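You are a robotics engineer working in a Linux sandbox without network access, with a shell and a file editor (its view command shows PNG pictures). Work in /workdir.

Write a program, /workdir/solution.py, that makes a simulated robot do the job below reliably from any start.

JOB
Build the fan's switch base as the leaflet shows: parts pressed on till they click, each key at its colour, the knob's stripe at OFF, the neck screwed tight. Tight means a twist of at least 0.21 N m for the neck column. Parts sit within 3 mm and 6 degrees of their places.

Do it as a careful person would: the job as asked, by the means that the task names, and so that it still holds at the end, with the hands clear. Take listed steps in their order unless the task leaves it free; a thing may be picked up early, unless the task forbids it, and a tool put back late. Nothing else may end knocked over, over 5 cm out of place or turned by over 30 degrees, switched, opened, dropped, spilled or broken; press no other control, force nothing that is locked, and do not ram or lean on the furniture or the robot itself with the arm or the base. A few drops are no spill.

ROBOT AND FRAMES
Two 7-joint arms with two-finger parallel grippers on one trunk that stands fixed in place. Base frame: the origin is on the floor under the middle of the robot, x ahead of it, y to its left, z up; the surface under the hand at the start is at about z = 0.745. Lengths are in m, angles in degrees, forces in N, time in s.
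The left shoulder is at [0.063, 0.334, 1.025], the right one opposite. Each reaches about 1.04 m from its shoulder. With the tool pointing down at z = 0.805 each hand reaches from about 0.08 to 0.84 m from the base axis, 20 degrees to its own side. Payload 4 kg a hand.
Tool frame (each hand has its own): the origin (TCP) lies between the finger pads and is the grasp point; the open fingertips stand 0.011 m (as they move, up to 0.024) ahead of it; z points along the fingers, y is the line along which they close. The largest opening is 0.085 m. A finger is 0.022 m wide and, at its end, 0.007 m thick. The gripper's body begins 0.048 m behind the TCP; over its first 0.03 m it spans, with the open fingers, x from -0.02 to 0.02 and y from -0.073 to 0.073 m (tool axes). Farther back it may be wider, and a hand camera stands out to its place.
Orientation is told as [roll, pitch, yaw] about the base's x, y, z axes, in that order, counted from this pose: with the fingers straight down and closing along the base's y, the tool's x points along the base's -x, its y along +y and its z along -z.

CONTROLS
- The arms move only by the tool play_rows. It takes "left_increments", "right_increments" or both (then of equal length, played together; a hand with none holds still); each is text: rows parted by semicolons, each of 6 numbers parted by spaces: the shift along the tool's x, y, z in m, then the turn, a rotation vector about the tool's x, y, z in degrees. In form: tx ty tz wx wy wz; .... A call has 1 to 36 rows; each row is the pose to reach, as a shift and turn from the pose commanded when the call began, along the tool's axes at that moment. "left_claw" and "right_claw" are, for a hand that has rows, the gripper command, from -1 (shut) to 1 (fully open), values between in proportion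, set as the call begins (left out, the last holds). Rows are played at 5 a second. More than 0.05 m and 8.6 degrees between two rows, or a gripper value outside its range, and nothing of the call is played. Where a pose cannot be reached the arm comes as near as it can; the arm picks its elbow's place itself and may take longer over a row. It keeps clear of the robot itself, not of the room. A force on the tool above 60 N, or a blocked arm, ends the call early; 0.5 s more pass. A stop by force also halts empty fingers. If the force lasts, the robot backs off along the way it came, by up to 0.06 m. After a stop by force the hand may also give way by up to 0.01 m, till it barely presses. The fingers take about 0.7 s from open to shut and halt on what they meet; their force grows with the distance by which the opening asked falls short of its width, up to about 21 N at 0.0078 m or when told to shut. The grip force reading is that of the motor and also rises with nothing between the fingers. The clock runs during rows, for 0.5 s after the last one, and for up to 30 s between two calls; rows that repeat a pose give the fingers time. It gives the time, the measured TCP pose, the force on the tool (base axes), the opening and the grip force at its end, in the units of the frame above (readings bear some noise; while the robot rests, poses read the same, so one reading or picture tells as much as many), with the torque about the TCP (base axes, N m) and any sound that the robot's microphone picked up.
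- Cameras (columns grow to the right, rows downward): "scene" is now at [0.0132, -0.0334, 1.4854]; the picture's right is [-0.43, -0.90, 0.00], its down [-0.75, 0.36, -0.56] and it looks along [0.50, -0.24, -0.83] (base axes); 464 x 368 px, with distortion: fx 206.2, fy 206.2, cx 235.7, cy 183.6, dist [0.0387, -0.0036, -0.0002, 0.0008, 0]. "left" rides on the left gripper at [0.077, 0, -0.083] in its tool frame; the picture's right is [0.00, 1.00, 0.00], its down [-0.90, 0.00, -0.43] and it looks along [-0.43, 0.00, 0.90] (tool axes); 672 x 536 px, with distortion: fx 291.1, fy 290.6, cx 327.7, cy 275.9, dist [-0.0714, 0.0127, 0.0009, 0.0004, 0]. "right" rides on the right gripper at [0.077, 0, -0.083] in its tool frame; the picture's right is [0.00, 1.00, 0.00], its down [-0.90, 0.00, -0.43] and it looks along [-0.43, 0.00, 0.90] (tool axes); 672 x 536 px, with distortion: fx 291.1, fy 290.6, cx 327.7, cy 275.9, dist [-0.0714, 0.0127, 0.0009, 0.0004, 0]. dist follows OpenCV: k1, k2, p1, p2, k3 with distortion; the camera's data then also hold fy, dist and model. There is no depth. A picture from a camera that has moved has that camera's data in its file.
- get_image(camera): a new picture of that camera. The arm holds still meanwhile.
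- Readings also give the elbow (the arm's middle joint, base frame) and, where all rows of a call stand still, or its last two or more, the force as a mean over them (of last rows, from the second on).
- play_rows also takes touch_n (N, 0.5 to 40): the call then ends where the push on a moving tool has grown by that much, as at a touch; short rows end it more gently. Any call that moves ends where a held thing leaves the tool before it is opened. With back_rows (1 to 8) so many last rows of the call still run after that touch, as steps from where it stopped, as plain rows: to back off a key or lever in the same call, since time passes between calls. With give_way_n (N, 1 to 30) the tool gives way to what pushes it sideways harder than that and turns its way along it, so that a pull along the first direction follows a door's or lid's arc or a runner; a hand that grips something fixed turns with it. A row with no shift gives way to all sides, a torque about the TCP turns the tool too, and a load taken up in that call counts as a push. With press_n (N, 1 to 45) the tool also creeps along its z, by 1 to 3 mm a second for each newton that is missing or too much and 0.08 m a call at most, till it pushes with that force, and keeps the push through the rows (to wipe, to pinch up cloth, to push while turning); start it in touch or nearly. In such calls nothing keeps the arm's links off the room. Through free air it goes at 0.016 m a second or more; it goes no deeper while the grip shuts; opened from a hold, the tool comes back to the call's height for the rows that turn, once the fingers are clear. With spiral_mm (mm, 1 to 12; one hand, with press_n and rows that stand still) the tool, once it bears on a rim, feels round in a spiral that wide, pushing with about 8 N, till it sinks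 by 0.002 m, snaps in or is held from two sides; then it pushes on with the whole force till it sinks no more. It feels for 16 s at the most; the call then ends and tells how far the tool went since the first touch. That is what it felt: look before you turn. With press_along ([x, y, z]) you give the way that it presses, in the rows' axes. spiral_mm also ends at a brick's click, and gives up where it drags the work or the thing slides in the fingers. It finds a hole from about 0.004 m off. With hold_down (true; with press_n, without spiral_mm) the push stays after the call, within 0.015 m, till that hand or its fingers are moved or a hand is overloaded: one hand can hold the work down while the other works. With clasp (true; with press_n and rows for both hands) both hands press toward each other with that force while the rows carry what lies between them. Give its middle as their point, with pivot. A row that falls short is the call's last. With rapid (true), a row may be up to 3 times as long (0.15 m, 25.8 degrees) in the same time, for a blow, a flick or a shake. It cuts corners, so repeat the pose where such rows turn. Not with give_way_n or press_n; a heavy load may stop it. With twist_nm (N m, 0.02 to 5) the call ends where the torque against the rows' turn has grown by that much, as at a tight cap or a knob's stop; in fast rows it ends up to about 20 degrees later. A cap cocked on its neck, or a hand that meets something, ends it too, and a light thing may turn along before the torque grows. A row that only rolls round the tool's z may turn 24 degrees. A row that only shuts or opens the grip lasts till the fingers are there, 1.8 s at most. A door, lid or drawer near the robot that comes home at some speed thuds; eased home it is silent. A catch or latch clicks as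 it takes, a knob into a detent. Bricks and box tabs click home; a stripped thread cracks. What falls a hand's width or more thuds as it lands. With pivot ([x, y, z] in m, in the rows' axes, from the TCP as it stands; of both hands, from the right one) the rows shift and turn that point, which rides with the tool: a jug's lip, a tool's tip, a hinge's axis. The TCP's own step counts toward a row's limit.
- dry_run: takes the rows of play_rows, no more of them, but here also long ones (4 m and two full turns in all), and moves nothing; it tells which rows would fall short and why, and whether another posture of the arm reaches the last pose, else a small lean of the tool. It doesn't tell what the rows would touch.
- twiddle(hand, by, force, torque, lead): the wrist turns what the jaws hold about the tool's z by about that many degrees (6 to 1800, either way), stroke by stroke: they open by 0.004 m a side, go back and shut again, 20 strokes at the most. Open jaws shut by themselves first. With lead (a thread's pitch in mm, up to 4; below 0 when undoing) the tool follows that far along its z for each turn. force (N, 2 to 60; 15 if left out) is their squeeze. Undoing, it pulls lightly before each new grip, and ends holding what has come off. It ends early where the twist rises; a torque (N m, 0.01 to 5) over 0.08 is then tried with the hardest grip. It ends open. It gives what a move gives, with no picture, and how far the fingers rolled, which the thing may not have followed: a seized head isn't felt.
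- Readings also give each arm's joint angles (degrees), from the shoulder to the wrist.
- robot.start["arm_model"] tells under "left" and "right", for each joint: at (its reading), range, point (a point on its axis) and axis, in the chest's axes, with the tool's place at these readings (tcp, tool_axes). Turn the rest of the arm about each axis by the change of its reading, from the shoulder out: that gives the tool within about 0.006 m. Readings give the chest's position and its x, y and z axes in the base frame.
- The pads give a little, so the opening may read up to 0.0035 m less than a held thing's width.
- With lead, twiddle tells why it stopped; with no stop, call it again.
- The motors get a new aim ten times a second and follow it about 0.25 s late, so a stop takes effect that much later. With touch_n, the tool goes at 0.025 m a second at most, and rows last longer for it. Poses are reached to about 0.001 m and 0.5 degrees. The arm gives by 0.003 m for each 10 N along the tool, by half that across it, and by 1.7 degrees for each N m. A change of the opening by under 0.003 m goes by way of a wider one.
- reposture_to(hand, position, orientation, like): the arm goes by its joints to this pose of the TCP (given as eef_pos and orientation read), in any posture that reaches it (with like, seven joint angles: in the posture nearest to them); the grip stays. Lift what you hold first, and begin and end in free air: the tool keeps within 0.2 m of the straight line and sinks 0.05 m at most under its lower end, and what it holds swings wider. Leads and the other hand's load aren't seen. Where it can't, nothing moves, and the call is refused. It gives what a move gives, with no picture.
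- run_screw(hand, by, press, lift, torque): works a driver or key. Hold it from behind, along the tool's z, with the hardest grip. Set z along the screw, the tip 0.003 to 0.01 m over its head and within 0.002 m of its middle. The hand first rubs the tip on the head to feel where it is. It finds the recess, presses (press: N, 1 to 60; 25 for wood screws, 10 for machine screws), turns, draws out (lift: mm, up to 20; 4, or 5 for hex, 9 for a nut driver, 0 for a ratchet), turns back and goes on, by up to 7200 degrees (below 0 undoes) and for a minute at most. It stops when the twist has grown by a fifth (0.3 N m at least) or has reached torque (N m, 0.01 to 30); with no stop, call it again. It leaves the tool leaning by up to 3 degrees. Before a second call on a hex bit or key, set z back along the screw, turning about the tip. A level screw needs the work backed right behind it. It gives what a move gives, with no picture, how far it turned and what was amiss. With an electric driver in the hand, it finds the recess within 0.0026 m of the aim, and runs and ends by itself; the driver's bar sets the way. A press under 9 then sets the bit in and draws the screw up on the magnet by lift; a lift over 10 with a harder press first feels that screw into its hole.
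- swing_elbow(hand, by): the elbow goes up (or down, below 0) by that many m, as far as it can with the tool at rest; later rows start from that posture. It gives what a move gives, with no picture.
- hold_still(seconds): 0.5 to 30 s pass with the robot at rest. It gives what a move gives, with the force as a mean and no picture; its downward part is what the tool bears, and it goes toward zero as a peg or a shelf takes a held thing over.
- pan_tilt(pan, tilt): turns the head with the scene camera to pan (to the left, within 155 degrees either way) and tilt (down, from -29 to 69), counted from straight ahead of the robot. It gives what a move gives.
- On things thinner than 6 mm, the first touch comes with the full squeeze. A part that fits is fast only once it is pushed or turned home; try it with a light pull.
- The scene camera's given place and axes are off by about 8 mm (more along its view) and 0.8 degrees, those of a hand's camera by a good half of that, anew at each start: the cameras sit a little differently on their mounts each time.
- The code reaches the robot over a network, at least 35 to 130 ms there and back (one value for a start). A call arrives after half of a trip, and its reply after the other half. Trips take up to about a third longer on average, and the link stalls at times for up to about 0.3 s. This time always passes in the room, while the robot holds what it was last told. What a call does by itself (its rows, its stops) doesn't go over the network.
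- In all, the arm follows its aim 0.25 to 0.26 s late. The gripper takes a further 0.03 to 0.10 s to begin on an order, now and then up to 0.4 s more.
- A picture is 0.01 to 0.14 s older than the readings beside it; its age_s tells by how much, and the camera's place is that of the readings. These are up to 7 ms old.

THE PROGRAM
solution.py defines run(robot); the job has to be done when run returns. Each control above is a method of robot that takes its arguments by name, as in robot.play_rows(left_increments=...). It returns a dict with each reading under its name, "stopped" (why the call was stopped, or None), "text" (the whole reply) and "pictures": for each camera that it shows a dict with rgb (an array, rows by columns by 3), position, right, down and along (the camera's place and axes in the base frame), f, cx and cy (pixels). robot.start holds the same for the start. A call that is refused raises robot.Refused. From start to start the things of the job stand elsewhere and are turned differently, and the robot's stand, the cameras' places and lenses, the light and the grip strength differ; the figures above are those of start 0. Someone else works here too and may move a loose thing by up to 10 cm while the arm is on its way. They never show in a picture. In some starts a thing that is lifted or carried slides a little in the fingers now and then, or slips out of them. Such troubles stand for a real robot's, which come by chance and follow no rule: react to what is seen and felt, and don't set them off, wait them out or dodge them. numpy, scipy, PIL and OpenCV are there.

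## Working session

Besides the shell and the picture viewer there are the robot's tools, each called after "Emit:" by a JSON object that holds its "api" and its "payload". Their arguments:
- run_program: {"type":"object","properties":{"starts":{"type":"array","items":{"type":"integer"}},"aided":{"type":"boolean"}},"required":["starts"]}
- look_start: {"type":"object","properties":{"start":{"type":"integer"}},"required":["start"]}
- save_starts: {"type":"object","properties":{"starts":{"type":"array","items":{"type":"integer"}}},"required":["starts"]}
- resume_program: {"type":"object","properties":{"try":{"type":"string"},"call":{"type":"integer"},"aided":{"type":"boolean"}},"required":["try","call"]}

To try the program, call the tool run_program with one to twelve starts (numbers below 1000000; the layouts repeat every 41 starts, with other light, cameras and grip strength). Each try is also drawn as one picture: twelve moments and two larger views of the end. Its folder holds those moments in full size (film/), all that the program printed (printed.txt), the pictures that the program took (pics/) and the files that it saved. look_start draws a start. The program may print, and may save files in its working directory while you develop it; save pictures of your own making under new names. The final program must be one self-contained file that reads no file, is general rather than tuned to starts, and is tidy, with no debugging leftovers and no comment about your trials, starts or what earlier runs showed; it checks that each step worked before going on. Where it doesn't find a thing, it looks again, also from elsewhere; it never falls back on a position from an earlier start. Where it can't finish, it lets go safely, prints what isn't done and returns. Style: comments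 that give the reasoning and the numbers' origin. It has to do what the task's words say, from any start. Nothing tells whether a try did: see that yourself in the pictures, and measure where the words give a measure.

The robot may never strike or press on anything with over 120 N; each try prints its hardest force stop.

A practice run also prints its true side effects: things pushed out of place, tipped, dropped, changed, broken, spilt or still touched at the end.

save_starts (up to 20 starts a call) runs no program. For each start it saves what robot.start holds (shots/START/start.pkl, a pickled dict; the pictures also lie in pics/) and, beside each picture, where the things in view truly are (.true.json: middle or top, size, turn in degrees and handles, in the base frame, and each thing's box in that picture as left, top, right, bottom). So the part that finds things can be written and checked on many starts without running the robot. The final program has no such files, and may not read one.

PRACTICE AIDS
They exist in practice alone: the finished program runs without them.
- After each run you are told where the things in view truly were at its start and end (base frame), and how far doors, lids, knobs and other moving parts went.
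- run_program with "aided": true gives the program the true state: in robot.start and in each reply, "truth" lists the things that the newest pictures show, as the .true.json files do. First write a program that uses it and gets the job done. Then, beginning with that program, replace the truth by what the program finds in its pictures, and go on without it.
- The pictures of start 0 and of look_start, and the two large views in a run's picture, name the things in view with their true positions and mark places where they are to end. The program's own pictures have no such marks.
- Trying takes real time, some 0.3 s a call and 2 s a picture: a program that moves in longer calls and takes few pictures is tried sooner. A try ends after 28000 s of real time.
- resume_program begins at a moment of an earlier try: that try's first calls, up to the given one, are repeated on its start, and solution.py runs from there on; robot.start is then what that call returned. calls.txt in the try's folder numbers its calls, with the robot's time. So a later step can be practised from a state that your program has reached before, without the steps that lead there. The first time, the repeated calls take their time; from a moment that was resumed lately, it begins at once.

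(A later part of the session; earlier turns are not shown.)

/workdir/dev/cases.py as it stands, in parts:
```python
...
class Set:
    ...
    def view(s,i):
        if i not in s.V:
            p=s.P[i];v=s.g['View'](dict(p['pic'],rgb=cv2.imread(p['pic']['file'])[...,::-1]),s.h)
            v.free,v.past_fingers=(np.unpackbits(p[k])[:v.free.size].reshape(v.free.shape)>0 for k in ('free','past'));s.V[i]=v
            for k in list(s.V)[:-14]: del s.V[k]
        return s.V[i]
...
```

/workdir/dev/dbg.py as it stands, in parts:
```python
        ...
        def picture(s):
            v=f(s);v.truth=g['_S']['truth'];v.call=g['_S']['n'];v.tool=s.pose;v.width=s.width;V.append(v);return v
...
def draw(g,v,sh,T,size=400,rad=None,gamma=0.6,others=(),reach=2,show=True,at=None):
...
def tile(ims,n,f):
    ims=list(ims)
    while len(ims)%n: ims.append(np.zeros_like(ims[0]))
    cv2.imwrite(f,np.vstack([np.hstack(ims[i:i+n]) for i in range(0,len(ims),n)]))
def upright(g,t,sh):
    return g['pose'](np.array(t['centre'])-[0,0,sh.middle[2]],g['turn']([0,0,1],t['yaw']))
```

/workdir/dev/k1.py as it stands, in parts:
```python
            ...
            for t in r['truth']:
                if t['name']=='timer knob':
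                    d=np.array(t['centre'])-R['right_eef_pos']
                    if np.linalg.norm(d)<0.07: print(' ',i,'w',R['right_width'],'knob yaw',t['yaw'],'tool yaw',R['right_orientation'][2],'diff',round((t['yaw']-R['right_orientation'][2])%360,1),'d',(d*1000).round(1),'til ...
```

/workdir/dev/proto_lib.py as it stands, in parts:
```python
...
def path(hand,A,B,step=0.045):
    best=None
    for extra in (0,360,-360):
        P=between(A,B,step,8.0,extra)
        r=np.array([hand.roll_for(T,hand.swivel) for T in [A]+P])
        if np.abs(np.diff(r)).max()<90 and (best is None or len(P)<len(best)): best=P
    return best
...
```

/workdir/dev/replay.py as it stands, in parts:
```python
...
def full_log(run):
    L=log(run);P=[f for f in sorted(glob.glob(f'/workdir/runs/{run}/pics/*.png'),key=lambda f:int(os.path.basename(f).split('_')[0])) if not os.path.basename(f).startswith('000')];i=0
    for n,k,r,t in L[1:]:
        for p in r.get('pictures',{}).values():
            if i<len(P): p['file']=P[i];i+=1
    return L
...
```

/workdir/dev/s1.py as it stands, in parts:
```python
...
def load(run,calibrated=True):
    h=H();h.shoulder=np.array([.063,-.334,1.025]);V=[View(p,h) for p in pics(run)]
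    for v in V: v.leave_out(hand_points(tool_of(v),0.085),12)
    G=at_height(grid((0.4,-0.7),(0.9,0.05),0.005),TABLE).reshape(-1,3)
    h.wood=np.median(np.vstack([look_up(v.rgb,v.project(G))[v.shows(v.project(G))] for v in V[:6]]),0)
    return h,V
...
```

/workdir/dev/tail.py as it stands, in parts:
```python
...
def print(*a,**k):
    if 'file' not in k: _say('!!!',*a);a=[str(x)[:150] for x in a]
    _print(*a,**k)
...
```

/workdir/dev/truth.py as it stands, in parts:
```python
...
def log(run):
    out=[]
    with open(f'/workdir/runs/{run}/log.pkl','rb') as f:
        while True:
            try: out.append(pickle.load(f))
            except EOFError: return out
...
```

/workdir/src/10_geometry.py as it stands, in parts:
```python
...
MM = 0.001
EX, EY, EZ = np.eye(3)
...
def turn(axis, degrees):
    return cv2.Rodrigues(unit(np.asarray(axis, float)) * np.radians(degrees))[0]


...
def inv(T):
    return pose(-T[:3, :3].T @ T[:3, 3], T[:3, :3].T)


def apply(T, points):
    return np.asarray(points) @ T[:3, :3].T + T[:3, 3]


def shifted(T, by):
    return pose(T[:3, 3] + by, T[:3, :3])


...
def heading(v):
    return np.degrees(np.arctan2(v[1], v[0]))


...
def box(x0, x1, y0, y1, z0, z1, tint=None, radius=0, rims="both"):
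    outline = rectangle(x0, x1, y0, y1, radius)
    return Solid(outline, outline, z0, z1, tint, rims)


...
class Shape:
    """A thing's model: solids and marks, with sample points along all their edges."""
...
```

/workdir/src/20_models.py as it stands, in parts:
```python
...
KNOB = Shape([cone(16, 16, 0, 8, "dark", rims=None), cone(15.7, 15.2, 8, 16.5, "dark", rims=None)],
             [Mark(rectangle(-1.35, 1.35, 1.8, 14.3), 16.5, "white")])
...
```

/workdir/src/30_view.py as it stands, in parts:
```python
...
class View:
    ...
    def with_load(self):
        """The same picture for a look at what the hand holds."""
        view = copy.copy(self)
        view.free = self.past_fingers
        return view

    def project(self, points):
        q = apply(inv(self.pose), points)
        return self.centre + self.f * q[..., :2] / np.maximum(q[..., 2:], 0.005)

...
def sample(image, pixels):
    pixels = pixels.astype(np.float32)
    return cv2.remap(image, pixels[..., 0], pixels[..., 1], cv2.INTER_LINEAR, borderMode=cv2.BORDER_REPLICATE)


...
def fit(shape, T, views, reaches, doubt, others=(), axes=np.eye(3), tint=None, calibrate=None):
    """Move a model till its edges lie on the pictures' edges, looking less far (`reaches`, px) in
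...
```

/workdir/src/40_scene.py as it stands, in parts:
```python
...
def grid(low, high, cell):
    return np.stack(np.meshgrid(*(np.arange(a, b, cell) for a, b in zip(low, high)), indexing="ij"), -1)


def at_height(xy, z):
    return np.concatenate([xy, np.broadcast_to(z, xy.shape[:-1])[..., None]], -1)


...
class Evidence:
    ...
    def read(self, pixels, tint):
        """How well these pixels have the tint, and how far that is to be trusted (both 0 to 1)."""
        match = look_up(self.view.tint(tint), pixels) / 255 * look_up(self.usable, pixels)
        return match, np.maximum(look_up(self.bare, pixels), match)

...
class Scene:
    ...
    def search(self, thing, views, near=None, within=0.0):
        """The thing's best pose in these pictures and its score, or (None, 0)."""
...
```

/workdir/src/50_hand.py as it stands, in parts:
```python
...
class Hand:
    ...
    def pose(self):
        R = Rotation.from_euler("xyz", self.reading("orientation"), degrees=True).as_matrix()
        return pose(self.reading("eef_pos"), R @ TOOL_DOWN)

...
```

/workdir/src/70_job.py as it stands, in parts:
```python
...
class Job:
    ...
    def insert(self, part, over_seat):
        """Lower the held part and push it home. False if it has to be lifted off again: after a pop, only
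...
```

```bash
cd /workdir; cat src/40_scene.py; cat dev/replay.py dev/dbg.py
```

```text
# ----------------------------------------------------------------------------------------------
# Finding things: try many poses against the colours in the pictures, then fit the best to the edges
# ----------------------------------------------------------------------------------------------
AREA = np.array([[0.25, -0.9], [1.1, 0.3]])         # the part of the bench that the right arm can work on
REACH = 1.02                                        # and how far from its shoulder, measured level
UNSURE = 0.35                                       # the score of a pose that no picture shows
FOUND, SURE = 0.55, 0.7
CLOTH = ("yellow", "green")                         # the clothes that lie on the bench
FLAT, RESTING, LOOSE = (3, 3, 0, 0, 0, 10), (3, 3, 1, 2, 2, 10), (3, 3, 3, 5, 5, 10)      # doubts about a pose, see `fit`
UPRIGHT, OVERTURNED = np.eye(3), turn(EX, 180)
ON_SIDES = [turn(EX, 90), turn(EX, -90), turn(EY, 90), turn(EY, -90)]


class Thing:
    """Something on the bench. `rests` are the ways in which it can lie, `period` the turn about its
    own z after which it looks the same (0 if it is round)."""

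    def __init__(self, name, shape, rests=(UPRIGHT,), period=360):
        self.name, self.shape, self.rests, self.period = name, shape, rests, period
        self.T = None           # its pose, while it is known
        self.tint = shape.solids[0].tint
        self.astray = False     # it was lost from the fingers, or is in the foot: it may lie on anything, at any slant

    @property
    def middle(self):
        return apply(self.T, self.shape.middle)

    def resting(self, T):
        """The way of lying that this pose is nearest to. A round thing can lie on any line of its side."""
        up = T[2, :3]
        if self.period or abs(up[2]) > 0.7:
            return max([UPRIGHT, OVERTURNED] + ON_SIDES, key=lambda rest: rest[2] @ up)
        return align(up * [1, 1, 0], EZ)

    def likest(self, T, other):
        """Of the poses that look the same as T, the one nearest to the other."""
        spin, step = heading(T[:3, :3].T @ other[:3, 0]), self.period or 0.01
        return T @ pose(R=turn(EZ, step * round(spin / step)))

    def apart(self, T, lift=0.0):
        """How far its farthest corner, lifted so, is from where the pose T would have it."""
        return np.linalg.norm(apply(self.T, self.shape.rough) + lift - apply(T, self.shape.rough), axis=1).max()


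def grid(low, high, cell):
    return np.stack(np.meshgrid(*(np.arange(a, b, cell) for a, b in zip(low, high)), indexing="ij"), -1)


def at_height(xy, z):
    return np.concatenate([xy, np.broadcast_to(z, xy.shape[:-1])[..., None]], -1)


def place_all(poses, points):
    return points @ poses[:, :3, :3].transpose(0, 2, 1) + poses[:, None, :3, 3]


class Evidence:
    """What one picture says about one thing, given where the other things stand. Their pixels do
    not count against it, as they may hide it, nor for it if they are of its colour."""

    def __init__(self, view, thing, others):
        self.view, self.thing = view, thing
        cover = np.zeros(view.free.shape, np.uint8)
        for other in others:
            view.outline(apply(other.T, other.shape.corners), 2, cover)
        for other in others:
            alike = thing.tint == other.tint or other.shape is LEAFLET
            for piece in [other.shape] if alike else other.shape.solids + other.shape.marks:
                if alike or piece.tint in (thing.tint, "grey", None):
                    view.outline(apply(other.T, piece.corners), 2, cover, 2)
                elif piece.tint == other.tint == "white":       # the panel, once on, hides the inside of the foot
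                    view.outline(apply(other.T, piece.corners[len(piece.corners) // 2:]), 0, cover, 1)
        self.usable, self.bare = view.free & (cover < 2), view.free & (cover == 0)
        # Round the thing there should be wood, cloth or another thing, and least of all its own colour.
        odd = (255 - functools.reduce(np.maximum, map(view.tint, ("wood", "shade") + CLOTH))) // 2 * self.bare
        self.amiss = np.where(view.free, np.maximum(view.tint(thing.tint) * self.usable, odd), 50)

    def read(self, pixels, tint):
        """How well these pixels have the tint, and how far that is to be trusted (both 0 to 1)."""
        match = look_up(self.view.tint(tint), pixels) / 255 * look_up(self.usable, pixels)
        return match, np.maximum(look_up(self.bare, pixels), match)

    def weigh(self, poses):
        """For each pose: what speaks for it, and the share of it that the picture shows. The thing's
        colours inside its outline speak for it, anything amiss just outside against it."""
        view, shape = self.view, self.thing.shape
        points, normals, tints, shares = shape.paint
        sight = view.pose[:3, 3] - place_all(poses, shape.middle[None])[:, 0]
        facing = shares[(np.einsum("nij,ni->nj", poses[:, :3, :3], sight) @ SIGHTS.T).argmax(1)]
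        pixels = view.project(place_all(poses, points))
        # An upright face mirrors the bench, and may look just like the shadow at its foot.
        mirrors = (poses[:, 2, :3] @ normals.T < 0.5) * look_up(view.tint("shade"), pixels) / 255
        gain, shown = 0, 0
        for k in set(tints):
            match, trust = self.read(pixels[:, tints == k], list(TINTS)[k])
            match = np.maximum(match, 0.8 * mirrors[:, tints == k] * (self.thing.tint in ("dark", "brown")) * (trust == 1))
            gain += (facing[:, tints == k] * trust * (match - UNSURE)).sum(1)
            shown += (facing[:, tints == k] * trust).sum(1)
        corners = view.project(place_all(poses, shape.rough))
        ways = circle(1, n=16)
        hull = np.take_along_axis(corners, (corners @ ways.T).argmax(1)[..., None], 1)
        hull += ways * np.maximum(2.5, 0.15 * shape.radius * view.f / np.linalg.norm(sight, axis=1))[:, None, None]
        sides = np.roll(hull, -1, 1) - hull
        beyond = np.mean([look_up(self.amiss, hull + s * sides) for s in (0.17, 0.5, 0.83)], 0) / 255
        lengths = np.linalg.norm(sides, axis=2)
        framed = (facing * look_up(view.free, pixels)).sum(1)
        return gain - shown * (beyond * lengths).sum(1) / lengths.sum(1), 0.6 * shown + 0.4 * framed


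def score(evidence, poses):
    """How well each pose agrees with all the pictures: about 0.9 for the true one."""
    middle = apply(poses[0], evidence[0].thing.shape.middle)
    weights = np.array([1 / np.linalg.norm(e.view.pose[:3, 3] - middle) for e in evidence])
    gain, shown = np.tensordot(weights / weights.max(), np.array([e.weigh(poses) for e in evidence]), 1)
    return UNSURE + gain / (shown + 0.1)


class Scene:
    """What is known of the bench."""

    def __init__(self, foot, others):
        self.foot, self.things = foot, [foot] + others
        self.deck = 10 * MM                                     # the height of the foot's floor, later of its panel
        self.board = None
        self.cloth = np.zeros((0, 3))                           # points on the clothes
        self.bench, self.beyond = np.zeros((0, 2)), np.zeros((0, 2))     # points on bare wood, and off the bench

    def others(self, *left_out):
        return [thing for thing in self.things if thing.T is not None and thing not in left_out]

    def off_board(self, xy):
        """How far these points lie beyond the board's edge (below 0 on it), and the way out there."""
        if self.board is None:
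            return np.ones(xy.shape[:-1]), np.broadcast_to(EX, xy.shape[:-1] + (3,))
        sides = BOARD.solids[0]
        beyond = apply(inv(self.board), at_height(xy, TABLE)) @ sides.normals[:4].T - sides.offsets[:4]
        return beyond.max(-1), sides.normals[beyond.argmax(-1)] @ self.board[:3, :3].T

    def floor(self, xy, pad=0.0):
        return TABLE + BOARD_THICKNESS * (self.off_board(xy)[0] < pad)

    def support(self, thing, xy):
        """The height at which the thing would come to rest at these points."""
        if not thing.astray:
            return self.floor(xy)
        in_foot = np.abs(apply(inv(self.foot.T), at_height(xy, TABLE))[..., :2]) < FOOT_HULL.hi[:2]
        return np.where(in_foot.all(-1), self.foot.T[2, 3] + self.deck, self.floor(xy))

    def settle(self, thing, turns, xy):
        """The poses in which a thing, turned so, comes to rest with its middle over these points.
        With its middle just past the board's edge it leans from there down to the bench."""
        shape = thing.shape
        corners = (shape.corners - shape.middle) @ turns.transpose(0, 2, 1)
        height = -corners[..., 2].min(1)
        beyond, out = self.off_board(xy)
        along = np.einsum("nki,ni->nk", corners, out)
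        along = np.where(corners[..., 2] < 3.2 * MM - height[:, None], along, 0)
        ahead, behind = along.max(1), -along.min(1)
        tilt = np.zeros(len(xy))
        for _ in range(4):
            run = beyond + ahead * np.cos(tilt) - height * np.sin(tilt)
            tilt = np.arctan2(BOARD_THICKNESS, np.maximum(run, 0.011)) * (beyond > 0) * (beyond < behind)
        turns = Rotation.from_rotvec(np.cross(EZ, out) * tilt[:, None]).as_matrix() @ turns
        poses = np.tile(np.eye(4), (len(xy), 1, 1))
        poses[:, :3, :3], poses[:, :2, 3] = turns, xy - (turns @ shape.middle)[:, :2]
        poses[:, 2, 3] = self.support(thing, xy) - (turns[:, 2] @ shape.corners.T).min(1)
        return poses

    def seeds(self, thing, evidence, low, high):
        """The places where a patch of the thing's colour and size stands out."""
        size = np.sort(thing.shape.hi - thing.shape.lo)
        cell = np.clip(size[1] / 6, 0.003, 0.012)
        places = grid(low, high, cell)
        places = at_height(places, np.maximum(self.support(thing, places), TABLE + BOARD_THICKNESS) + size[0] / 2)
        match, trust = np.sum([e.read(e.view.project(places), thing.tint) for e in evidence], 0)
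        plan, spot = (match / (trust + 0.3)).astype(np.float32), 0.3 * np.sqrt(size[1] * size[2]) / cell
        plan, long = cv2.GaussianBlur(plan, (0, 0), spot), int(4 * thing.shape.radius / cell) | 1
        # Whatever runs on for twice the thing's length is a wall or an edge.
        plan -= np.maximum(*(cv2.morphologyEx(plan, cv2.MORPH_OPEN, np.ones(line)) for line in ((1, long), (long, 1))))
        plan *= np.linalg.norm(places[..., :2] - evidence[0].view.hand.shoulder[:2], axis=2) < REACH
        peaks = (plan == cv2.dilate(plan, np.ones((int(4 * spot) | 1,) * 2))) & (plan > max(0.04, 0.25 * plan.max()))
        return places[peaks][np.argsort(-plan[peaks])[:7]]

    def guesses(self, thing, evidence, seed):
        """The best poses round a seed, one for each way of lying and each sector of its heading."""
        shape, rng, kept = thing.shape, np.random.default_rng(0), []
        span = 3 if shape.radius > 0.04 else 2         # on a long thing the seed may lie far from the middle
        spots = seed[:2] + grid((-span, -span), (span + 1, span + 1), 1).reshape(-1, 2) * 0.16 * shape.radius
        for rest in thing.rests:
            period = thing.period if abs(rest[2, 2]) > 0.5 else 360
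            for sector in range(0, max(period, 1), 90):
                yaws = np.arange(sector, sector + 90, 15) if period else np.zeros(1)
                kept.append([rest, np.c_[np.tile(spots, (len(yaws), 1)), np.repeat(yaws, len(spots))]])
        for round_ in range(4):         # keep the better half, and look closer round each one's best
            rests = np.concatenate([np.tile(rest, (len(tries), 1, 1)) for rest, tries in kept])
            tries = np.concatenate([tries for _, tries in kept])
            poses = self.settle(thing, Rotation.from_rotvec(np.radians(tries[:, 2:]) * EZ).as_matrix() @ rests, tries[:, :2])
            scores = score(evidence, poses)
            best = sorted((i[scores[i].argmax()] for i in np.split(np.arange(len(tries)), len(kept))), key=lambda i: -scores[i])
            best = [i for i in best[:max(6, len(best) // 2)] if scores[i] > scores[best[0]] - 0.25]
            if scores[best[0]] < UNSURE:
                break
            scatter = np.array([0.1 * shape.radius, 0.1 * shape.radius, 7]) / 1.7 ** round_
            kept = [[rests[i], tries[i] + np.r_[np.zeros((1, 3)), rng.normal(size=(39, 3))] * scatter] for i in best]
        return [(scores[i], poses[i]) for i in best]

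    def tumbled(self, thing, evidence, guesses):
        """Shake each guess free of its support, ever more gently, toward the poses that score best."""
        shape, rng = thing.shape, np.random.default_rng(0)
        for size in 0.75 ** np.arange(8):
            better = []
            for _, T in guesses:
                middle = apply(T, shape.middle)
                steps = rng.normal(size=(120, 6)) * size * [0.005, 0.005, 0.009, 0.35, 0.35, 0.2]
                poses = np.array([T] + [nudged(T, step, middle) for step in steps])
                poses[:, 2, 3] += np.maximum(TABLE - place_all(poses, shape.rough)[..., 2].min(1), 0)
                scores = score(evidence, poses)
                better.append((scores.max(), poses[scores.argmax()]))
            guesses = sorted(better, key=lambda guess: -guess[0])[:max(4, len(better) - 1)]
        return guesses

    def evidence(self, thing, views):
        return [Evidence(view, thing, self.others(thing)) for view in views]

    def search(self, thing, views, near=None, within=0.0):
        """The thing's best pose in these pictures and its score, or (None, 0)."""
        evidence, found = self.evidence(thing, views), []
        low, high = AREA if near is None else (near[:2] - within - thing.shape.radius, near[:2] + within + thing.shape.radius)
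        for seed in self.seeds(thing, evidence, low, high):
            showing = nearest(evidence, seed, thing.shape.radius)
            guesses = self.guesses(thing, showing, seed) if showing else []
            if thing.astray and showing[1:] and guesses[0][0] > UNSURE:
                guesses = guesses[:2] + self.tumbled(thing, showing, guesses)
            found += [(s, T, showing) for s, T in guesses]
        if thing.T is not None and (showing := nearest(evidence, thing.middle, thing.shape.radius)):
            found.append((score(showing, thing.T[None])[0] + 0.05, thing.T, showing))
        found.sort(key=lambda f: -f[0])

        def polished(T, showing):
            reaches = (6, 4, 3, 2, 1.5, 1.5)[2 * (thing.shape.radius < 0.05):]
            T, edges = self.refine(thing, T, [e.view for e in showing], reaches, LOOSE if thing.astray and showing[1:] else RESTING)
            colour = score(showing, T[None])[0]
            return colour + 0.6 * edges + 0.03 * (T[2, 2] > 0.7), T, colour, showing        # in doubt, a thing stands upright

        fits = [polished(T, showing) for s, T, showing in found[:6] if s > max(found[0][0] - 0.15, UNSURE)]
        if not fits:
            return None, 0
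        _, T, _, showing = max(fits, key=lambda f: f[0])
        if thing.period == 360:         # the other way round it has much the same outline
            fits.append(polished(turned(T, turn(thing.resting(T)[2] @ T[:3, :3].T, 180), apply(T, thing.shape.middle)), showing))
        best, rng = max(fits, key=lambda f: f[0]), np.random.default_rng(0)
        for _ in range(60 if thing.astray and showing[1:] else 0):      # so free a fit is apt to stick on the wrong edges
            step = rng.normal(size=6) * np.r_[2, 2, 5, np.array([6, 6, 3]) / thing.shape.radius] * MM
            best = max(best, polished(nudged(best[1], step, apply(best[1], thing.shape.middle)), showing), key=lambda f: f[0])
        return best[1:3]

    def find_leaflet(self, foot, views):
        """Its lower edge is a line as long as the sheet with wood before it and paper behind."""
        best = (0.25, None)
        for yaw in range(-30, 31, 2):
            frame = pose(np.r_[foot.T[:2, 3], TABLE], foot.T[:3, :3] @ turn(EZ, yaw))
            places = apply(frame, at_height(grid((-0.5, 0.06), (0.5, 0.36), 0.004), 0.0))
            seen = [(view, view.project(places)) for view in views]
            count = sum(view.shows(pixels) for view, pixels in seen) + 0.1
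            wood, paper = (sum(look_up(view.tint(tint), pixels) / 255 * view.shows(pixels) for view, pixels in seen) / count
                           for tint in ("wood", "white"))
            edge = (wood[:, :-3] * paper[:, 3:]).astype(np.float32)
            line = 3 * cv2.blur(edge, (1, 105), borderType=cv2.BORDER_CONSTANT) - 2 * cv2.blur(edge, (1, 125), borderType=cv2.BORDER_CONSTANT)
            i, j = np.unravel_index(line.argmax(), line.shape)
            best = max(best, (line[i, j], pose(places[i, j + 2], frame[:3, :3])), key=lambda b: b[0])
        if best[1] is not None:
            return fit(LEAFLET, best[1], views, (8, 5, 3, 2), (10, 5, 0, 0, 0, 2), axes=best[1][:3, :3])[0]

    def map_bench(self, views):
        """Tell bare wood from cloth and from the void beyond the bench's edges."""
        places = at_height(grid(AREA[0] - 0.05, AREA[1] + 0.15, 0.01), TABLE + BOARD_THICKNESS / 2)
        wood, cloth, count = np.zeros((3,) + places.shape[:2])
        for view in views:
            cover = np.zeros(view.free.shape, np.uint8)
            for thing in self.others():
                view.outline(apply(thing.T, thing.shape.corners), 4, cover)
            pixels = view.project(places)
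            seen = look_up(view.free & (cover == 0), pixels)
            wood += seen * look_up(view.tint("wood"), pixels) / 255
            cloth += seen * np.max([look_up(view.tint(tint), pixels) for tint in CLOTH], 0) / 255
            count += seen
        disc = cv2.getStructuringElement(cv2.MORPH_ELLIPSE, (3, 3))
        odd = cv2.morphologyEx((wood < 0.6 * count).astype(np.uint8), cv2.MORPH_OPEN, disc) > 0
        self.bench, self.beyond = places[::2, ::2, :2][(~odd & (count > 0))[::2, ::2]], places[odd][:, :2]
        # A heap of cloth is up to 0.11 m high, and no steeper than about 50 degrees from its rim.
        heap = cv2.morphologyEx((cloth > 0.5 * count).astype(np.uint8), cv2.MORPH_OPEN, disc)
        inward = 0.01 * cv2.distanceTransform(heap, cv2.DIST_L2, 3)
        self.cloth = at_height(places[..., :2], TABLE + np.minimum(0.005 + 1.2 * inward, 0.11))[heap > 0]

    def hiding(self, thing, T, *left_out):
        """The things near enough to hide some of this one."""
        return [(other.shape, other.T) for other in self.others(thing, *left_out)
                if np.linalg.norm(other.middle - T[:3, 3]) < other.shape.radius + thing.shape.radius + 0.05]

    def refine(self, thing, T, views, reaches, doubt):
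        return fit(thing.shape, T, views, reaches, doubt, self.hiding(thing, T))

    def measure(self, thing, T, views):
        """The last word on a pose. If the thing lies flat, its height and tilt are known better than
        pictures can tell; otherwise (on the board's edge, on cloth) they are fitted too."""
        loose, share = self.refine(thing, T, views, (3, 2, 1.5, 1.5), LOOSE if views[1:] else RESTING)
        middle = apply(loose, thing.shape.middle)
        flat = self.settle(thing, (align(loose[:3, :3] @ thing.resting(loose)[2], EZ) @ loose[:3, :3])[None], middle[None, :2])[0]
        if angle(flat[2, :3], thing.resting(loose)[2]) < 0.1 and self.support(thing, middle[:2]) == self.floor(middle[:2]):
            flat, flat_share = self.refine(thing, flat, views, (3, 2, 1.5, 1.5), FLAT)
            if flat_share > share - 0.08 - 0.17 * (angle(flat[2, :3], loose[2, :3]) < 10 and not thing.astray):
                return flat
        return loose


def nearest(evidence, place, radius, count=4):
    """The pictures that show this place best."""
    around = at_height(place[:2] + circle(0.7 * radius, n=8), place[2])
    worth = [e.view.shows(e.view.project(around)).mean() / np.linalg.norm(e.view.pose[:3, 3] - place) for e in evidence]
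    return [evidence[i] for i in np.argsort(worth)[::-1][:count] if worth[i] > 0.3 * max(worth)]
# offline replay of a logged run through the current src:  python replay.py RUN [stop_at_call]
import sys,os,glob,pickle,cv2,numpy as np
from truth import log
def full_log(run):
    L=log(run);P=[f for f in sorted(glob.glob(f'/workdir/runs/{run}/pics/*.png'),key=lambda f:int(os.path.basename(f).split('_')[0])) if not os.path.basename(f).startswith('000')];i=0
    for n,k,r,t in L[1:]:
        for p in r.get('pictures',{}).values():
            if i<len(P): p['file']=P[i];i+=1
    return L
class End(BaseException): pass
class Replay:
    replay=True
    class Refused(Exception): pass
    def __init__(s,run,stop=10**9): s.L=full_log(run);s.start=s.L[0][2];s.i=0;s.stop=stop
    def __getattr__(s,n):
        def call(**k):
            s.i+=1
            if s.i>=len(s.L) or s.i>s.stop: raise End('end')
            m,kk,r,t=s.L[s.i]
            if m!=n: raise End(f'diverged at {s.i}: {n} vs {m}')
            if 'refused' in r: raise s.Refused(r['refused'])
            r=dict(r);r['pictures']={c:dict(p,rgb=cv2.imread(p['file'])[...,::-1]) for c,p in r['pictures'].items()}
            return r
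        return call
def load(own=None):
    g={}
    if own: exec(compile(open(f'/workdir/runs/{own}/solution.py').read(),f'/workdir/runs/{own}/solution.py','exec'),g);return g
    for f in sorted(glob.glob('/workdir/src/*.py'))+['/workdir/dev/tail.py']: exec(compile(open(f).read(),f,'exec'),g)
    return g
def replay(run,stop=10**9,own=False,hook=None):
    """gives (globals, job, the frames' locals at the stop)"""
    g=load(run if own else None);os.makedirs(f'/tmp/rp/{run}',exist_ok=True);g['_S']['f']=open(f'/tmp/rp/{run}/steps.txt','w')
    if hook: hook(g)
    job=g['Job'](Replay(run,stop));loc={}
    try: job.build()
    except (End,Exception) as e:
        tb=e.__traceback__;print('stopped:',repr(e))
        if not isinstance(e,(End,g['Trouble'])): import traceback;traceback.print_exc()
        while tb: loc[tb.tb_frame.f_code.co_name]=tb.tb_frame.f_locals;tb=tb.tb_next
    return g,job,loc
if __name__=='__main__': replay(sys.argv[1],int(sys.argv[2]) if sys.argv[2:] else 10**9)
# helpers on top of replay: views with truth
import sys,os
os.environ['OMP_NUM_THREADS']='1'
from replay import *
import numpy as np,cv2
from scipy.spatial.transform import Rotation
def go(run,stop=10**9,own=True):
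    V=[None]
    def hook(g):
        f=g['Hand'].picture
        def picture(s):
            v=f(s);v.truth=g['_S']['truth'];v.call=g['_S']['n'];v.tool=s.pose;v.width=s.width;V.append(v);return v
        g['Hand'].picture=picture
    g,job,loc=replay(run,stop,own,hook)
    return g,job,loc,V
def draw(g,v,sh,T,size=400,rad=None,gamma=0.6,others=(),reach=2,show=True,at=None):
    c=g['apply'](T,sh.middle) if at is None else at;u=v.project(c);z=g['apply'](g['inv'](v.pose),c)[2];r=(rad or sh.radius*1.3)*v.f/z;k=size/(2*r)
    M=np.array([[-k,0,size/2+k*u[0]],[0,-k,size/2+k*u[1]]])
    a=cv2.warpAffine(v.rgb[...,::-1].copy(),M,(size,size),flags=cv2.INTER_CUBIC);a=(255*(a/255.)**gamma).astype(np.uint8)
    if show:
        idx,P,gg,r,w=g['match_edges'](v,sh,T,reach,others)
        for p,rr,ww in zip(v.project(P)@M[:,:2].T+M[:,2],r,w):
            cv2.circle(a,tuple(int(round(x*8)) for x in p),10,(0,255,0) if abs(rr)<0.6 and ww>0.3 else (0,0,255),-1,cv2.LINE_AA,3)
    return a
def tile(ims,n,f):
    ims=list(ims)
    while len(ims)%n: ims.append(np.zeros_like(ims[0]))
    cv2.imwrite(f,np.vstack([np.hstack(ims[i:i+n]) for i in range(0,len(ims),n)]))
def upright(g,t,sh):
    return g['pose'](np.array(t['centre'])-[0,0,sh.middle[2]],g['turn']([0,0,1],t['yaw']))
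```

```bash
cd /workdir/dev; cat >> dbg.py <<'E'
def quick(run,g=None):
    """views of a run without replaying: gives g, lazily built list of (call, make_view, truth, readings)"""
    import re,types
    g=g or load();L=full_log(run);txt=open(f'/workdir/runs/{run}/steps.txt').read()
    m=re.search(r'bearings mount \[(.*?)\] \[(.*?)\] wood \[(.*?)\]',txt);t,r,w=(np.array(x.split(),float) for x in m.groups())
    hand=g['Hand'](types.SimpleNamespace(start=L[0][2],Refused=Exception),'right',dict(L[0][2]));hand.wood=w
    hand.mount_error=g['pose'](t/1000,Rotation.from_rotvec(r,degrees=True).as_matrix())
    R=dict(L[0][2]);out=[]
    for i,(n,k,rep,_) in enumerate(L):
        R.update({a:b for a,b in rep.items() if a.startswith('right')})
        if n=='get_image':
            def make(rep=rep,R=dict(R)):
                hand.readings=R;p=rep['pictures']['right'];hand.call=lambda *a,**k:{'pictures':{'right':dict(p,rgb=cv2.imread(p['file'])[...,::-1])}}
                v=hand.picture();v.tool=hand.pose;v.width=hand.width;return v
            out.append((i,make,rep.get('truth',[]),dict(R)))
    return g,out
E
cat > k2.py <<'E'
from dbg import *
import pickle
g=load();ims=[];C=[]
for run in '032_start51 032_start55 032_start57 032_start61 032_start69 030_start46 030_start52 030_start71'.split():
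    g,Q=quick(run,g)
    for i,make,truth,R in Q:
        for t in truth:
            if t['name']=='timer knob' and np.linalg.norm(np.array(t['centre'])-R['right_eef_pos'])<0.025:
                v=make().with_load();T=upright(g,t,g['KNOB']);a=draw(g,v,g['KNOB'],T,size=240,rad=0.024,show=False,gamma=0.8)
                cv2.putText(a,f'{run[-2:]}:{i}',(3,15),0,0.5,(0,0,255),1);ims.append(a)
tile(ims,6,'v.png')
E
python k2.py
```

```text
(no output)
```

View /workdir/dev/v.png

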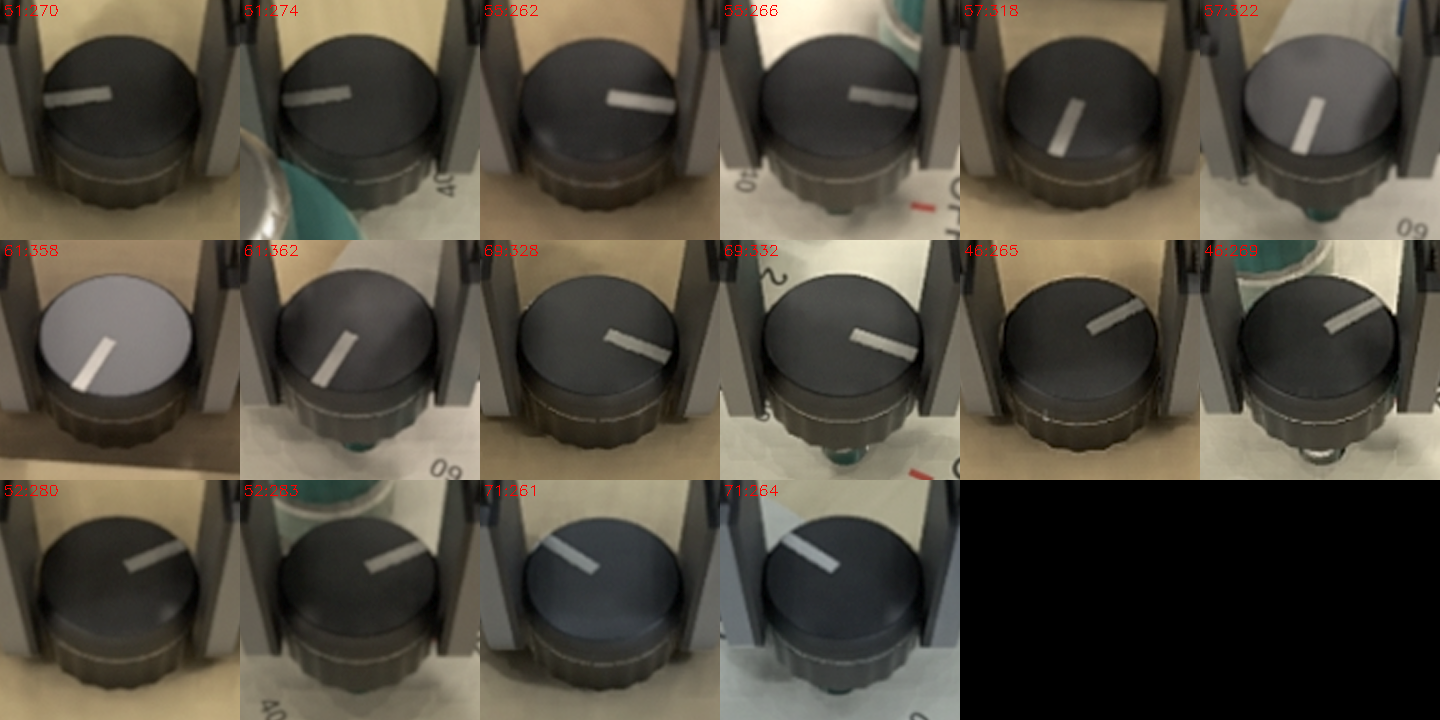

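```bash
cd /workdir/dev; cat > k3.py <<'E'
from dbg import *
g=load();globals().update({k:v for k,v in g.items() if k not in('print','run','load','log')})
def stripe(view,T):
    xy=grid((-9,-3),(9.1,18.1),0.25)
    light=sample(view.tone,view.project(apply(T,at_height(xy,16.5)*MM))).sum(2)
    light=cv2.morphologyEx(light,cv2.MORPH_TOPHAT,np.ones((21,1)))*(np.linalg.norm(xy,axis=2)<14)
    w=np.maximum(light-0.5*light.max(),0)
    n,lab=cv2.connectedComponents((w>0).astype(np.uint8))
    w=w*(lab==np.bincount(lab.ravel(),w.ravel()).argmax())
    along=w.sum(0);full=along>0.6*np.median(along[along>0])
    full=cv2.erode(full.astype(np.uint8),np.ones(5)).ravel()>0
    x=(w*xy[...,0]).sum(0)[full]/along[full]
    return -np.degrees(np.arctan(np.polyfit(xy[0,full,1],x,1)[0])),full.sum()/4
STRIPE=Shape([box(-1.35,1.35,1.8,14.3,16.4,16.5)])
rng=np.random.default_rng(0)
for run in '032_start51 032_start55 032_start57 032_start61 032_start69 030_start46 030_start52 030_start71'.split():
    g,Q=quick(run,g)
    for i,make,truth,R in Q:
        for t in truth:
            if t['name']=='timer knob' and np.linalg.norm(np.array(t['centre'])-R['right_eef_pos'])<0.025:
                v=make().with_load();T0=upright(g,t,KNOB);E=[]
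                for k in range(12):
                    a=rng.normal()*6;T=shifted(T0@pose(R=turn(EZ,a)),rng.normal(size=3)*[1,1,1.5]*MM)
                    e1=a+stripe(v,T)[0]
                    F=fit(KNOB,T,[v],(6,4,3,2,1.5,1),(3,3,3,0,0,15))[0];e2=heading((inv(T0)@F)[:3,0])
                    G,sh=fit(STRIPE,F,[v],(2,1.5,1,1),(3,3,0,0,0,15));e3=heading((inv(T0)@G)[:3,0])
                    E.append((e1,e2,e3,sh))
                E=np.array(E);print(run[-2:],i,'mean',E.mean(0).round(1),'sd',E.std(0).round(1))
E
python k3.py
```

```text
51 270 mean [-0.3 -6.5 -3.6  0.7] sd [ 0.1  7.8 10.2  0.2]
51 274 mean [ 7.1 -2.3 -2.2  0.7] sd [11.7  8.8  7.4  0.3]
55 262 mean [0.4 4.4 1.  0.7] sd [0.1 6.6 7.7 0.1]
55 266 mean [-1.2  1.3 -0.6  0.6] sd [0.1 7.2 4.8 0.3]
57 318 mean [ 0.5 -3.7 -1.3  0.8] sd [0.2 3.3 4.7 0.1]
57 322 mean [-0.5 -4.7 -3.1  0.7] sd [0.1 7.7 8.9 0.2]
61 358 mean [0.  3.4 2.8 0.7] sd [0.1 5.6 4.2 0.3]
61 362 mean [ 0.1 -0.7  2.   0.7] sd [0.1 4.7 4.4 0.3]
69 328 mean [-0.7 -0.3 -1.7  0.8] sd [0.1 7.4 8.7 0.2]
69 332 mean [-1.2  1.4 -1.4  0.8] sd [0.1 5.4 2.5 0.3]
46 265 mean [0.4 4.9 2.4 0.9] sd [0.  3.1 5.9 0.1]
46 269 mean [ 0.4  1.  -0.1  0.9] sd [0.1 4.2 0.5 0.2]
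52 280 mean [ 1.   1.1 -1.3  0.8] sd [0.1 7.3 8.8 0.2]
52 283 mean [ 0.8 -0.5 -0.3  0.7] sd [0.1 8.8 2.9 0.2]
71 261 mean [-0.8 -1.1  2.5  0.8] sd [0.2 5.6 5.4 0.2]
71 264 mean [0.1 1.7 2.4 0.7] sd [0.1 7.4 3.3 0.3]
```

```bash
cd /workdir/dev; cat > k3.py <<'E'
from dbg import *
g=load();globals().update({k:v for k,v in g.items() if k not in('print','run','load','log')})
def stripe(view,T):
    aside, slant = grid((-6, -25), (6, 25.1), 0.2).reshape(-1, 2)[:, :, None].transpose(1,0,2) if 0 else (None,None)
    lines = np.array(list(itertools.product(np.arange(-6, 6, 0.15), np.arange(-25, 25.1, 0.5))))
    y = np.arange(0, 15, 0.5)
    x = lines[:, :1] - np.tan(np.radians(lines[:, 1:])) * (y - 8)
    a, b, c, d = (sample(view.tone, view.project(apply(T, at_height(np.stack(np.broadcast_arrays(x + dx, y), -1), 16.5) * MM))).sum(2)
                  for dx in (-1.85, -0.85, 0.85, 1.85))
    m = np.sqrt(np.maximum(b - a, 0) * np.maximum(c - d, 0))
    s = np.sort(m, 1)[:, -20:-3].mean(1)
    return lines[s.argmax(), 1], s.max()
rng=np.random.default_rng(0)
import time
for run in '032_start51 032_start55 032_start57 032_start61 032_start69 030_start46 030_start52 030_start71'.split():
    g,Q=quick(run,g)
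    for i,make,truth,R in Q:
        for t in truth:
            if t['name']=='timer knob' and np.linalg.norm(np.array(t['centre'])-R['right_eef_pos'])<0.025:
                v=make().with_load();T0=upright(g,t,KNOB);E=[];t0=time.time()
                for k in range(12):
                    a=rng.normal()*6;T=shifted(T0@pose(R=turn(EZ,a)),rng.normal(size=3)*[1,1,2]*MM)
                    e,s=stripe(v,T);E.append((a+e,s))
                E=np.array(E);print(run[-2:],i,'mean',E.mean(0).round(1),'sd',E.std(0).round(1),'away',stripe(v,T0@pose(R=turn(EZ,120)))[1].round(1),round((time.time()-t0)/13,2))
E
python k3.py
```

```text
51 270 mean [ -1.2 127.2] sd [0.4 4.4] away 2.7 0.16
51 274 mean [  0.5 102.8] sd [0.6 3.1] away 1.6 0.14
55 262 mean [  0.4 138.1] sd [0.5 4.8] away 1.8 0.11
55 266 mean [ 0.  90.2] sd [0.2 3. ] away 4.7 0.13
57 318 mean [ -0.  133.3] sd [ 0.3 10.5] away 0.9 0.12
57 322 mean [ -0.4 144.2] sd [0.4 3.8] away 1.8 0.11
61 358 mean [  0. 131.] sd [0.3 2. ] away 0.5 0.11
61 362 mean [  0.5 171. ] sd [0.3 2.6] away 1.4 0.11
69 328 mean [  0.2 156. ] sd [0.3 3.4] away 2.5 0.1
69 332 mean [ -0.4 180.9] sd [0.4 3.5] away 2.3 0.1
46 265 mean [  0.2 151.6] sd [0.3 2.1] away 1.0 0.1
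46 269 mean [ -0.6 163.2] sd [0.4 2.5] away 4.1 0.1
52 280 mean [ -0.1 115.5] sd [0.3 2.5] away 1.5 0.1
52 283 mean [  0.3 120.8] sd [0.2 4.2] away 7.9 0.1
71 261 mean [  0.1 137.5] sd [0.5 3.2] away 2.5 0.12
71 264 mean [  0.3 182. ] sd [0.4 5.3] away 3.7 0.1
```

```bash
cd /workdir/dev; cat > k4.py <<'E'
# true motion of the held part in the fingers between the picture after the grasp and later ones
from dbg import *
import glob
g=load()
for run in sorted(os.path.basename(p) for p in glob.glob('/workdir/runs/0[23]*')+glob.glob('/workdir/runs/019*')):
    try: g,Q=quick(run,g)
    except Exception as e: continue
    prev=None
    for i,make,truth,R in Q:
        if R['right_grasp_force']<10 or not truth or R['right_width']<0.005: prev=None;continue
        Tt=g['pose'](R['right_eef_pos'],Rotation.from_euler('xyz',R['right_orientation'],degrees=True).as_matrix()@g['TOOL_DOWN'])
        if prev is None or abs(prev[4]-R['right_width'])>0.006 or i-prev[3]>12:
            t=min([t for t in truth if t['name'] not in('desk fan foot','switch parts board')],key=lambda t:np.linalg.norm(np.array(t['centre'])-R['right_eef_pos'])-0.03*(t['name']=='top panel' and abs(R['right_width']-0.038)<0.001))
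            prev=(t['name'],g['apply'](g['inv'](Tt),np.array(t['centre'])),t['yaw']-R['right_orientation'][2],i,R['right_width']);continue
        L=[t for t in truth if t['name']==prev[0]]
        if not L: continue
        t=min(L,key=lambda t:np.linalg.norm(np.array(t['centre'])-R['right_eef_pos']))
        d=(g['apply'](g['inv'](Tt),np.array(t['centre']))-prev[1])*1000;a=(t['yaw']-R['right_orientation'][2]-prev[2]+180)%360-180
        if np.linalg.norm(d)>1.6 or abs(a)>1.6 or t['tilt']>1: print(run,i,prev[0],d.round(1),round(a,1),'tilt',t['tilt'])
E
python k4.py
```

```text
021_start67 179 speed key [-0.3  0.6 -0.4] -0.1 tilt 2
021_start72 62 capacitor [-0.2 -0.4 -0. ] -0.2 tilt 15
021_start72 222 speed key [-0.6  0.1  0.9] -0.8 tilt 179
021_start72 228 speed key [-0.4  0.   0. ] -0.5 tilt 179
021_start72 252 speed key [-0.6  0.3 -0.3] 0.3 tilt 179
021_start72 258 speed key [-0.2  0.5 -0.8] 0.4 tilt 179
021_start72 282 speed key [ 0.7 -0.7 -0.9] -0.5 tilt 179
021_start72 288 speed key [ 0.4 -0.7 -0.1] -0.1 tilt 179
021_start72 312 speed key [-0.2  0.1  0.2] -0.4 tilt 180
031_start44 100 iron ballast weight [-0.3 -0.7  0.4] -0.2 tilt 180
031_start44 146 capacitor [-0.3 -0.9  0.5] -0.4 tilt 14
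031_start54 229 key switch block [ 0.4 -0.1  1.1] -0.1 tilt 15
031_start54 238 key switch block [ 1.3 -1.  -0.1] -0.6 tilt 0
031_start54 241 key switch block [ 0.3 -0.3  0.1] 0.0 tilt 15
031_start54 260 key switch block [-0.3  0.8  3.1] -0.7 tilt 15
031_start54 263 key switch block [-0.4  0.2  3.2] -0.2 tilt 1
031_start54 272 key switch block [ 0.8 -0.5  0.5] -0.9 tilt 15
031_start54 291 key switch block [0.1 0.1 0.5] -0.2 tilt 15
031_start54 303 key switch block [ 0.8 -0.1  0.3] 0.1 tilt 15
031_start54 322 key switch block [ 0.   0.3 -0.9] -0.1 tilt 15
031_start54 331 key switch block [ 0.2 -0.3  4.6] 0.4 tilt 0
031_start54 334 key switch block [-0.   0.3  4. ] 1.0 tilt 15
031_start54 353 key switch block [-0.3 -0.4 -0.8] 0.5 tilt 15
031_start54 365 key switch block [ 0.2  0.8 -0.1] -0.1 tilt 15
031_start54 384 key switch block [ 0.2 -0.2  1.1] 0.0 tilt 15
031_start54 397 key switch block [-1.4  0.7  0.1] -2.8 tilt 13
031_start54 413 key switch block [-0.8 -0.8  5.7] -0.6 tilt 0
031_start54 416 key switch block [-0.1 -0.4  5.5] 0.3 tilt 15
031_start54 419 key switch block [ 0.  -1.   4.9] -0.3 tilt 0
031_start54 426 key switch block [-0.2  0.5 -0.2] -0.2 tilt 2
031_start54 429 key switch block [ 0.1  0.1 -0.9] 0.1 tilt 15
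031_start54 448 key switch block [ 0.1 -0.9 -0.5] 0.4 tilt 15
031_start54 460 key switch block [-0.2  0.3  0.3] -0.3 tilt 15
031_start54 479 key switch block [ 0.3  0.  -1. ] 0.2 tilt 15
031_start54 491 key switch block [0.7 0.3 0.3] 0.3 tilt 15
031_start54 510 key switch block [-0.4  0.4  0.7] 0.1 tilt 15
031_start54 522 key switch block [-0.3  0.6 -0.7] 0.0 tilt 15
031_start54 564 key switch block [ 0.6 -0.3 -0.6] -0.2 tilt 15
031_start54 576 key switch block [ 0.2 -0.6  2.5] 0.3 tilt 15
031_start54 594 key switch block [0.6 0.3 0.2] -0.1 tilt 15
031_start54 606 key switch block [-0.4 -0.7  0.3] 0.1 tilt 15
032_start55 34 iron ballast weight [-0.5  0.4  3.9] -0.3 tilt 1
032_start55 52 capacitor [-0.4  0.2  1.6] -0.1 tilt 0
032_start55 183 speed key [-0.2  0.3  0.4] -0.3 tilt 4
032_start55 235 speed key [ 0.  -0.   3.4] 0.1 tilt 1
032_start55 281 lamp lens [-1.8 -0.5  0.4] 2.6 tilt 8
032_start57 322 timer knob [ 0.1  0.1 -2. ] 2.6 tilt 0
032_start61 83 capacitor [ 0.  -0.7  0.3] -0.1 tilt 2
032_start61 245 speed key [-0.2  0.5  3.2] 0.0 tilt 0
032_start61 261 speed key [-0.5  0.3  2.8] 0.0 tilt 0
032_start62 81 key switch block [-0.  0.  4.] 0.3 tilt 0
032_start62 218 speed key [ 0.5 -0.3  2.6] 0.8 tilt 0
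032_start62 234 speed key [0.1 0.2 2.9] -0.1 tilt 0
032_start69 85 capacitor [0.8 0.2 2.2] 0.1 tilt 0
032_start69 197 neck column [ 0.9 -0.  25.2] -1.1 tilt 0
032_start69 247 speed key [-0.4 -0.3  0.7] 0.6 tilt 4
032_start69 271 speed key [-0.2  0.5  0.8] -0.5 tilt 4
032_start69 332 timer knob [-0.1  0.6 -0.3] 3.3 tilt 1
```

```bash
cd /workdir/dev; cat > k5.py <<'E'
from dbg import *
import glob
np.set_printoptions(precision=1,suppress=True,linewidth=200)
g=load();pose=g['pose']
def P(R): return pose(R['right_eef_pos'],Rotation.from_euler('xyz',R['right_orientation'],degrees=True).as_matrix()@g['TOOL_DOWN'])
tot=0
for run in sorted(os.path.basename(p) for p in glob.glob('/workdir/runs/03[02]*')):
    L=log(run);prev=P(L[0][2]);M=[]
    for i,(n,k,r,t) in enumerate(L[1:],1):
        if 'right_eef_pos' not in r: continue
        now=P(r)
        if n=='play_rows' and 'right_increments' in k and not r['stopped'] and 'press_n' not in k:
            s=np.array(k['right_increments'].split(';')[-1].split(),float);S=pose(s[:3],Rotation.from_rotvec(s[3:],degrees=True).as_matrix())
            M.append((i,(now-prev@S)[:3,3]*1000,np.linalg.norm(s[:3])*1000,np.linalg.norm(r['right_force']),r['right_joint angles'][3],r['right_joint angles'][5],r['right_width']))
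        else: M.append(None)
        prev=now
    for a,b in zip(M,M[1:]):
        if a: tot+=1
        if a and b and np.linalg.norm(a[1])>3.6 and a[2]<120 and b[2]<120: print(run[-2:],a[0],a[1],f'len {a[2]:.0f} F {a[3]:.0f} elbow {a[4]:.0f} q6 {a[5]:.0f}','next',b[1],f'len {b[2]:.0f}')
print(tot)
E
python k5.py; python - <<'E'
import sys;sys.path.insert(0,'/workdir/dev')
from truth import log
L=log('032_start57')
for i in (26,27,29,30,31): print(i,L[i][2]['right_joint angles'],L[i][2]['right_force'],L[i][2]['right_ft_torque'],L[i][2]['clock'],L[i][1].get('right_increments','')[-60:])
L=log('032_start69')
for i in (119,121,123,124): print(i,L[i][2]['right_joint angles'],L[i][2]['right_force'],L[i][2]['clock'])
E
```

```text
50 176 [-2.1  3.4 -0.2] len 40 F 1 elbow 84 q6 58 next [ 0.7  0.4 -0.7] len 81
52 237 [ 1.7 -4.3 -0.1] len 31 F 2 elbow 100 q6 44 next [0.2 1.5 0.4] len 40
51 59 [ 2.5 -1.1  2.7] len 67 F 1 elbow 37 q6 72 next [ 0.8  0.7 -1. ] len 52
51 72 [-0.1  3.1 -2.3] len 80 F 1 elbow 107 q6 40 next [ 0.1 -0.2 -1.2] len 43
51 119 [-4.2 -2.8  0.7] len 104 F 1 elbow 28 q6 82 next [ 0.4 -0.5 -0.1] len 31
51 176 [3.5 1.  0.6] len 79 F 0 elbow 76 q6 56 next [-0.9  0.1 -0.1] len 31
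55 192 [ 0.2  0.5 12.6] len 16 F 20 elbow 66 q6 62 next [ -0.6   0.5 -12. ] len 35
57 29 [-2.3 -1.7 -9.7] len 25 F 3 elbow 17 q6 58 next [ 3.4  3.2 24.5] len 40
57 223 [1.3 2.3 3.5] len 72 F 1 elbow 96 q6 37 next [-2.6 -0.9 -0.6] len 82
62 41 [-2.   2.5  2.5] len 38 F 1 elbow 62 q6 49 next [-0.4  2.3 -1.5] len 82
62 102 [-0.5  0.7 -4.4] len 82 F 1 elbow 53 q6 69 next [0.3 0.2 1. ] len 37
62 156 [-0.1 -1.5 -3.7] len 85 F 0 elbow 105 q6 42 next [ 0.5 -0.   0.7] len 26
62 206 [-0.1  0.1 15.2] len 18 F 25 elbow 67 q6 62 next [  0.5  -1.2 -17.1] len 35
69 60 [-1.8  3.7 -0.7] len 30 F 0 elbow 64 q6 59 next [ 0.8 -0.3  0.3] len 0
69 78 [-2.1  3.2 -0.2] len 30 F 0 elbow 94 q6 46 next [ 0.1 -0.2 -0.1] len 0
69 121 [0.7 3.9 2.3] len 67 F 2 elbow 31 q6 74 next [-3.3 -1.3 -2.9] len 50
69 123 [-3.3 -1.3 -2.9] len 50 F 1 elbow 36 q6 67 next [1.1 1.5 1.4] len 40
1954
26 [24.3, 81.5, 26.5, 18.1, -40.8, 55.4, -150.5] [0.1, -0.7, 0.2] [0.02, -0.03, -0.02] 71.4 2496 0.17481;0.01513 0.00088 0.02622 0.07606 0.02495 0.17481
27 [24.3, 81.5, 26.4, 18.0, -40.8, 55.4, -150.5] [-0.9, 0.7, -0.2] [-0.07, 0.06, 0.03] 73.3 0.00000 0.00000 0.00000 0.00000 0.00000 0.00000
29 [24.1, 80.5, 26.7, 16.9, -40.2, 58.0, -151.7] [-1.5, -0.1, -3.0] [-0.01, 0.01, 0.01] 74.8 -0.00000;-0.01250 0.00000 -0.02165 0.00008 -0.00008 -0.00000
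30 [23.3, 77.6, 27.3, 12.1, -39.1, 63.4, -154.4] [-1.8, 0.4, 3.3] [-0.12, 0.07, -0.04] 76.6 -0.00000;-0.01958 0.00018 -0.03488 0.00008 -0.00008 -0.00000
31 [23.4, 78.0, 27.1, 13.6, -39.2, 62.5, -153.8] [0.5, 0.2, -0.3] [0.03, 0.03, -0.02] 77.8 08.39198;0.24564 0.24047 -0.14223 8.95103 -6.61172 100.54696
119 [46.8, 67.5, 27.5, 29.7, -16.5, 73.5, -125.4] [0.0, -0.3, 0.3] 234.9
121 [34.9, 67.8, 6.7, 30.9, -4.8, 73.5, -12.8] [0.5, 2.0, 0.7] 239.6
123 [35.1, 69.7, 6.6, 36.3, -4.6, 66.7, -12.8] [0.9, -0.5, -0.2] 243.7
124 [35.0, 67.7, 6.6, 33.0, -4.4, 71.9, -12.9] [-1.0, 0.1, -0.6] 245.3
```

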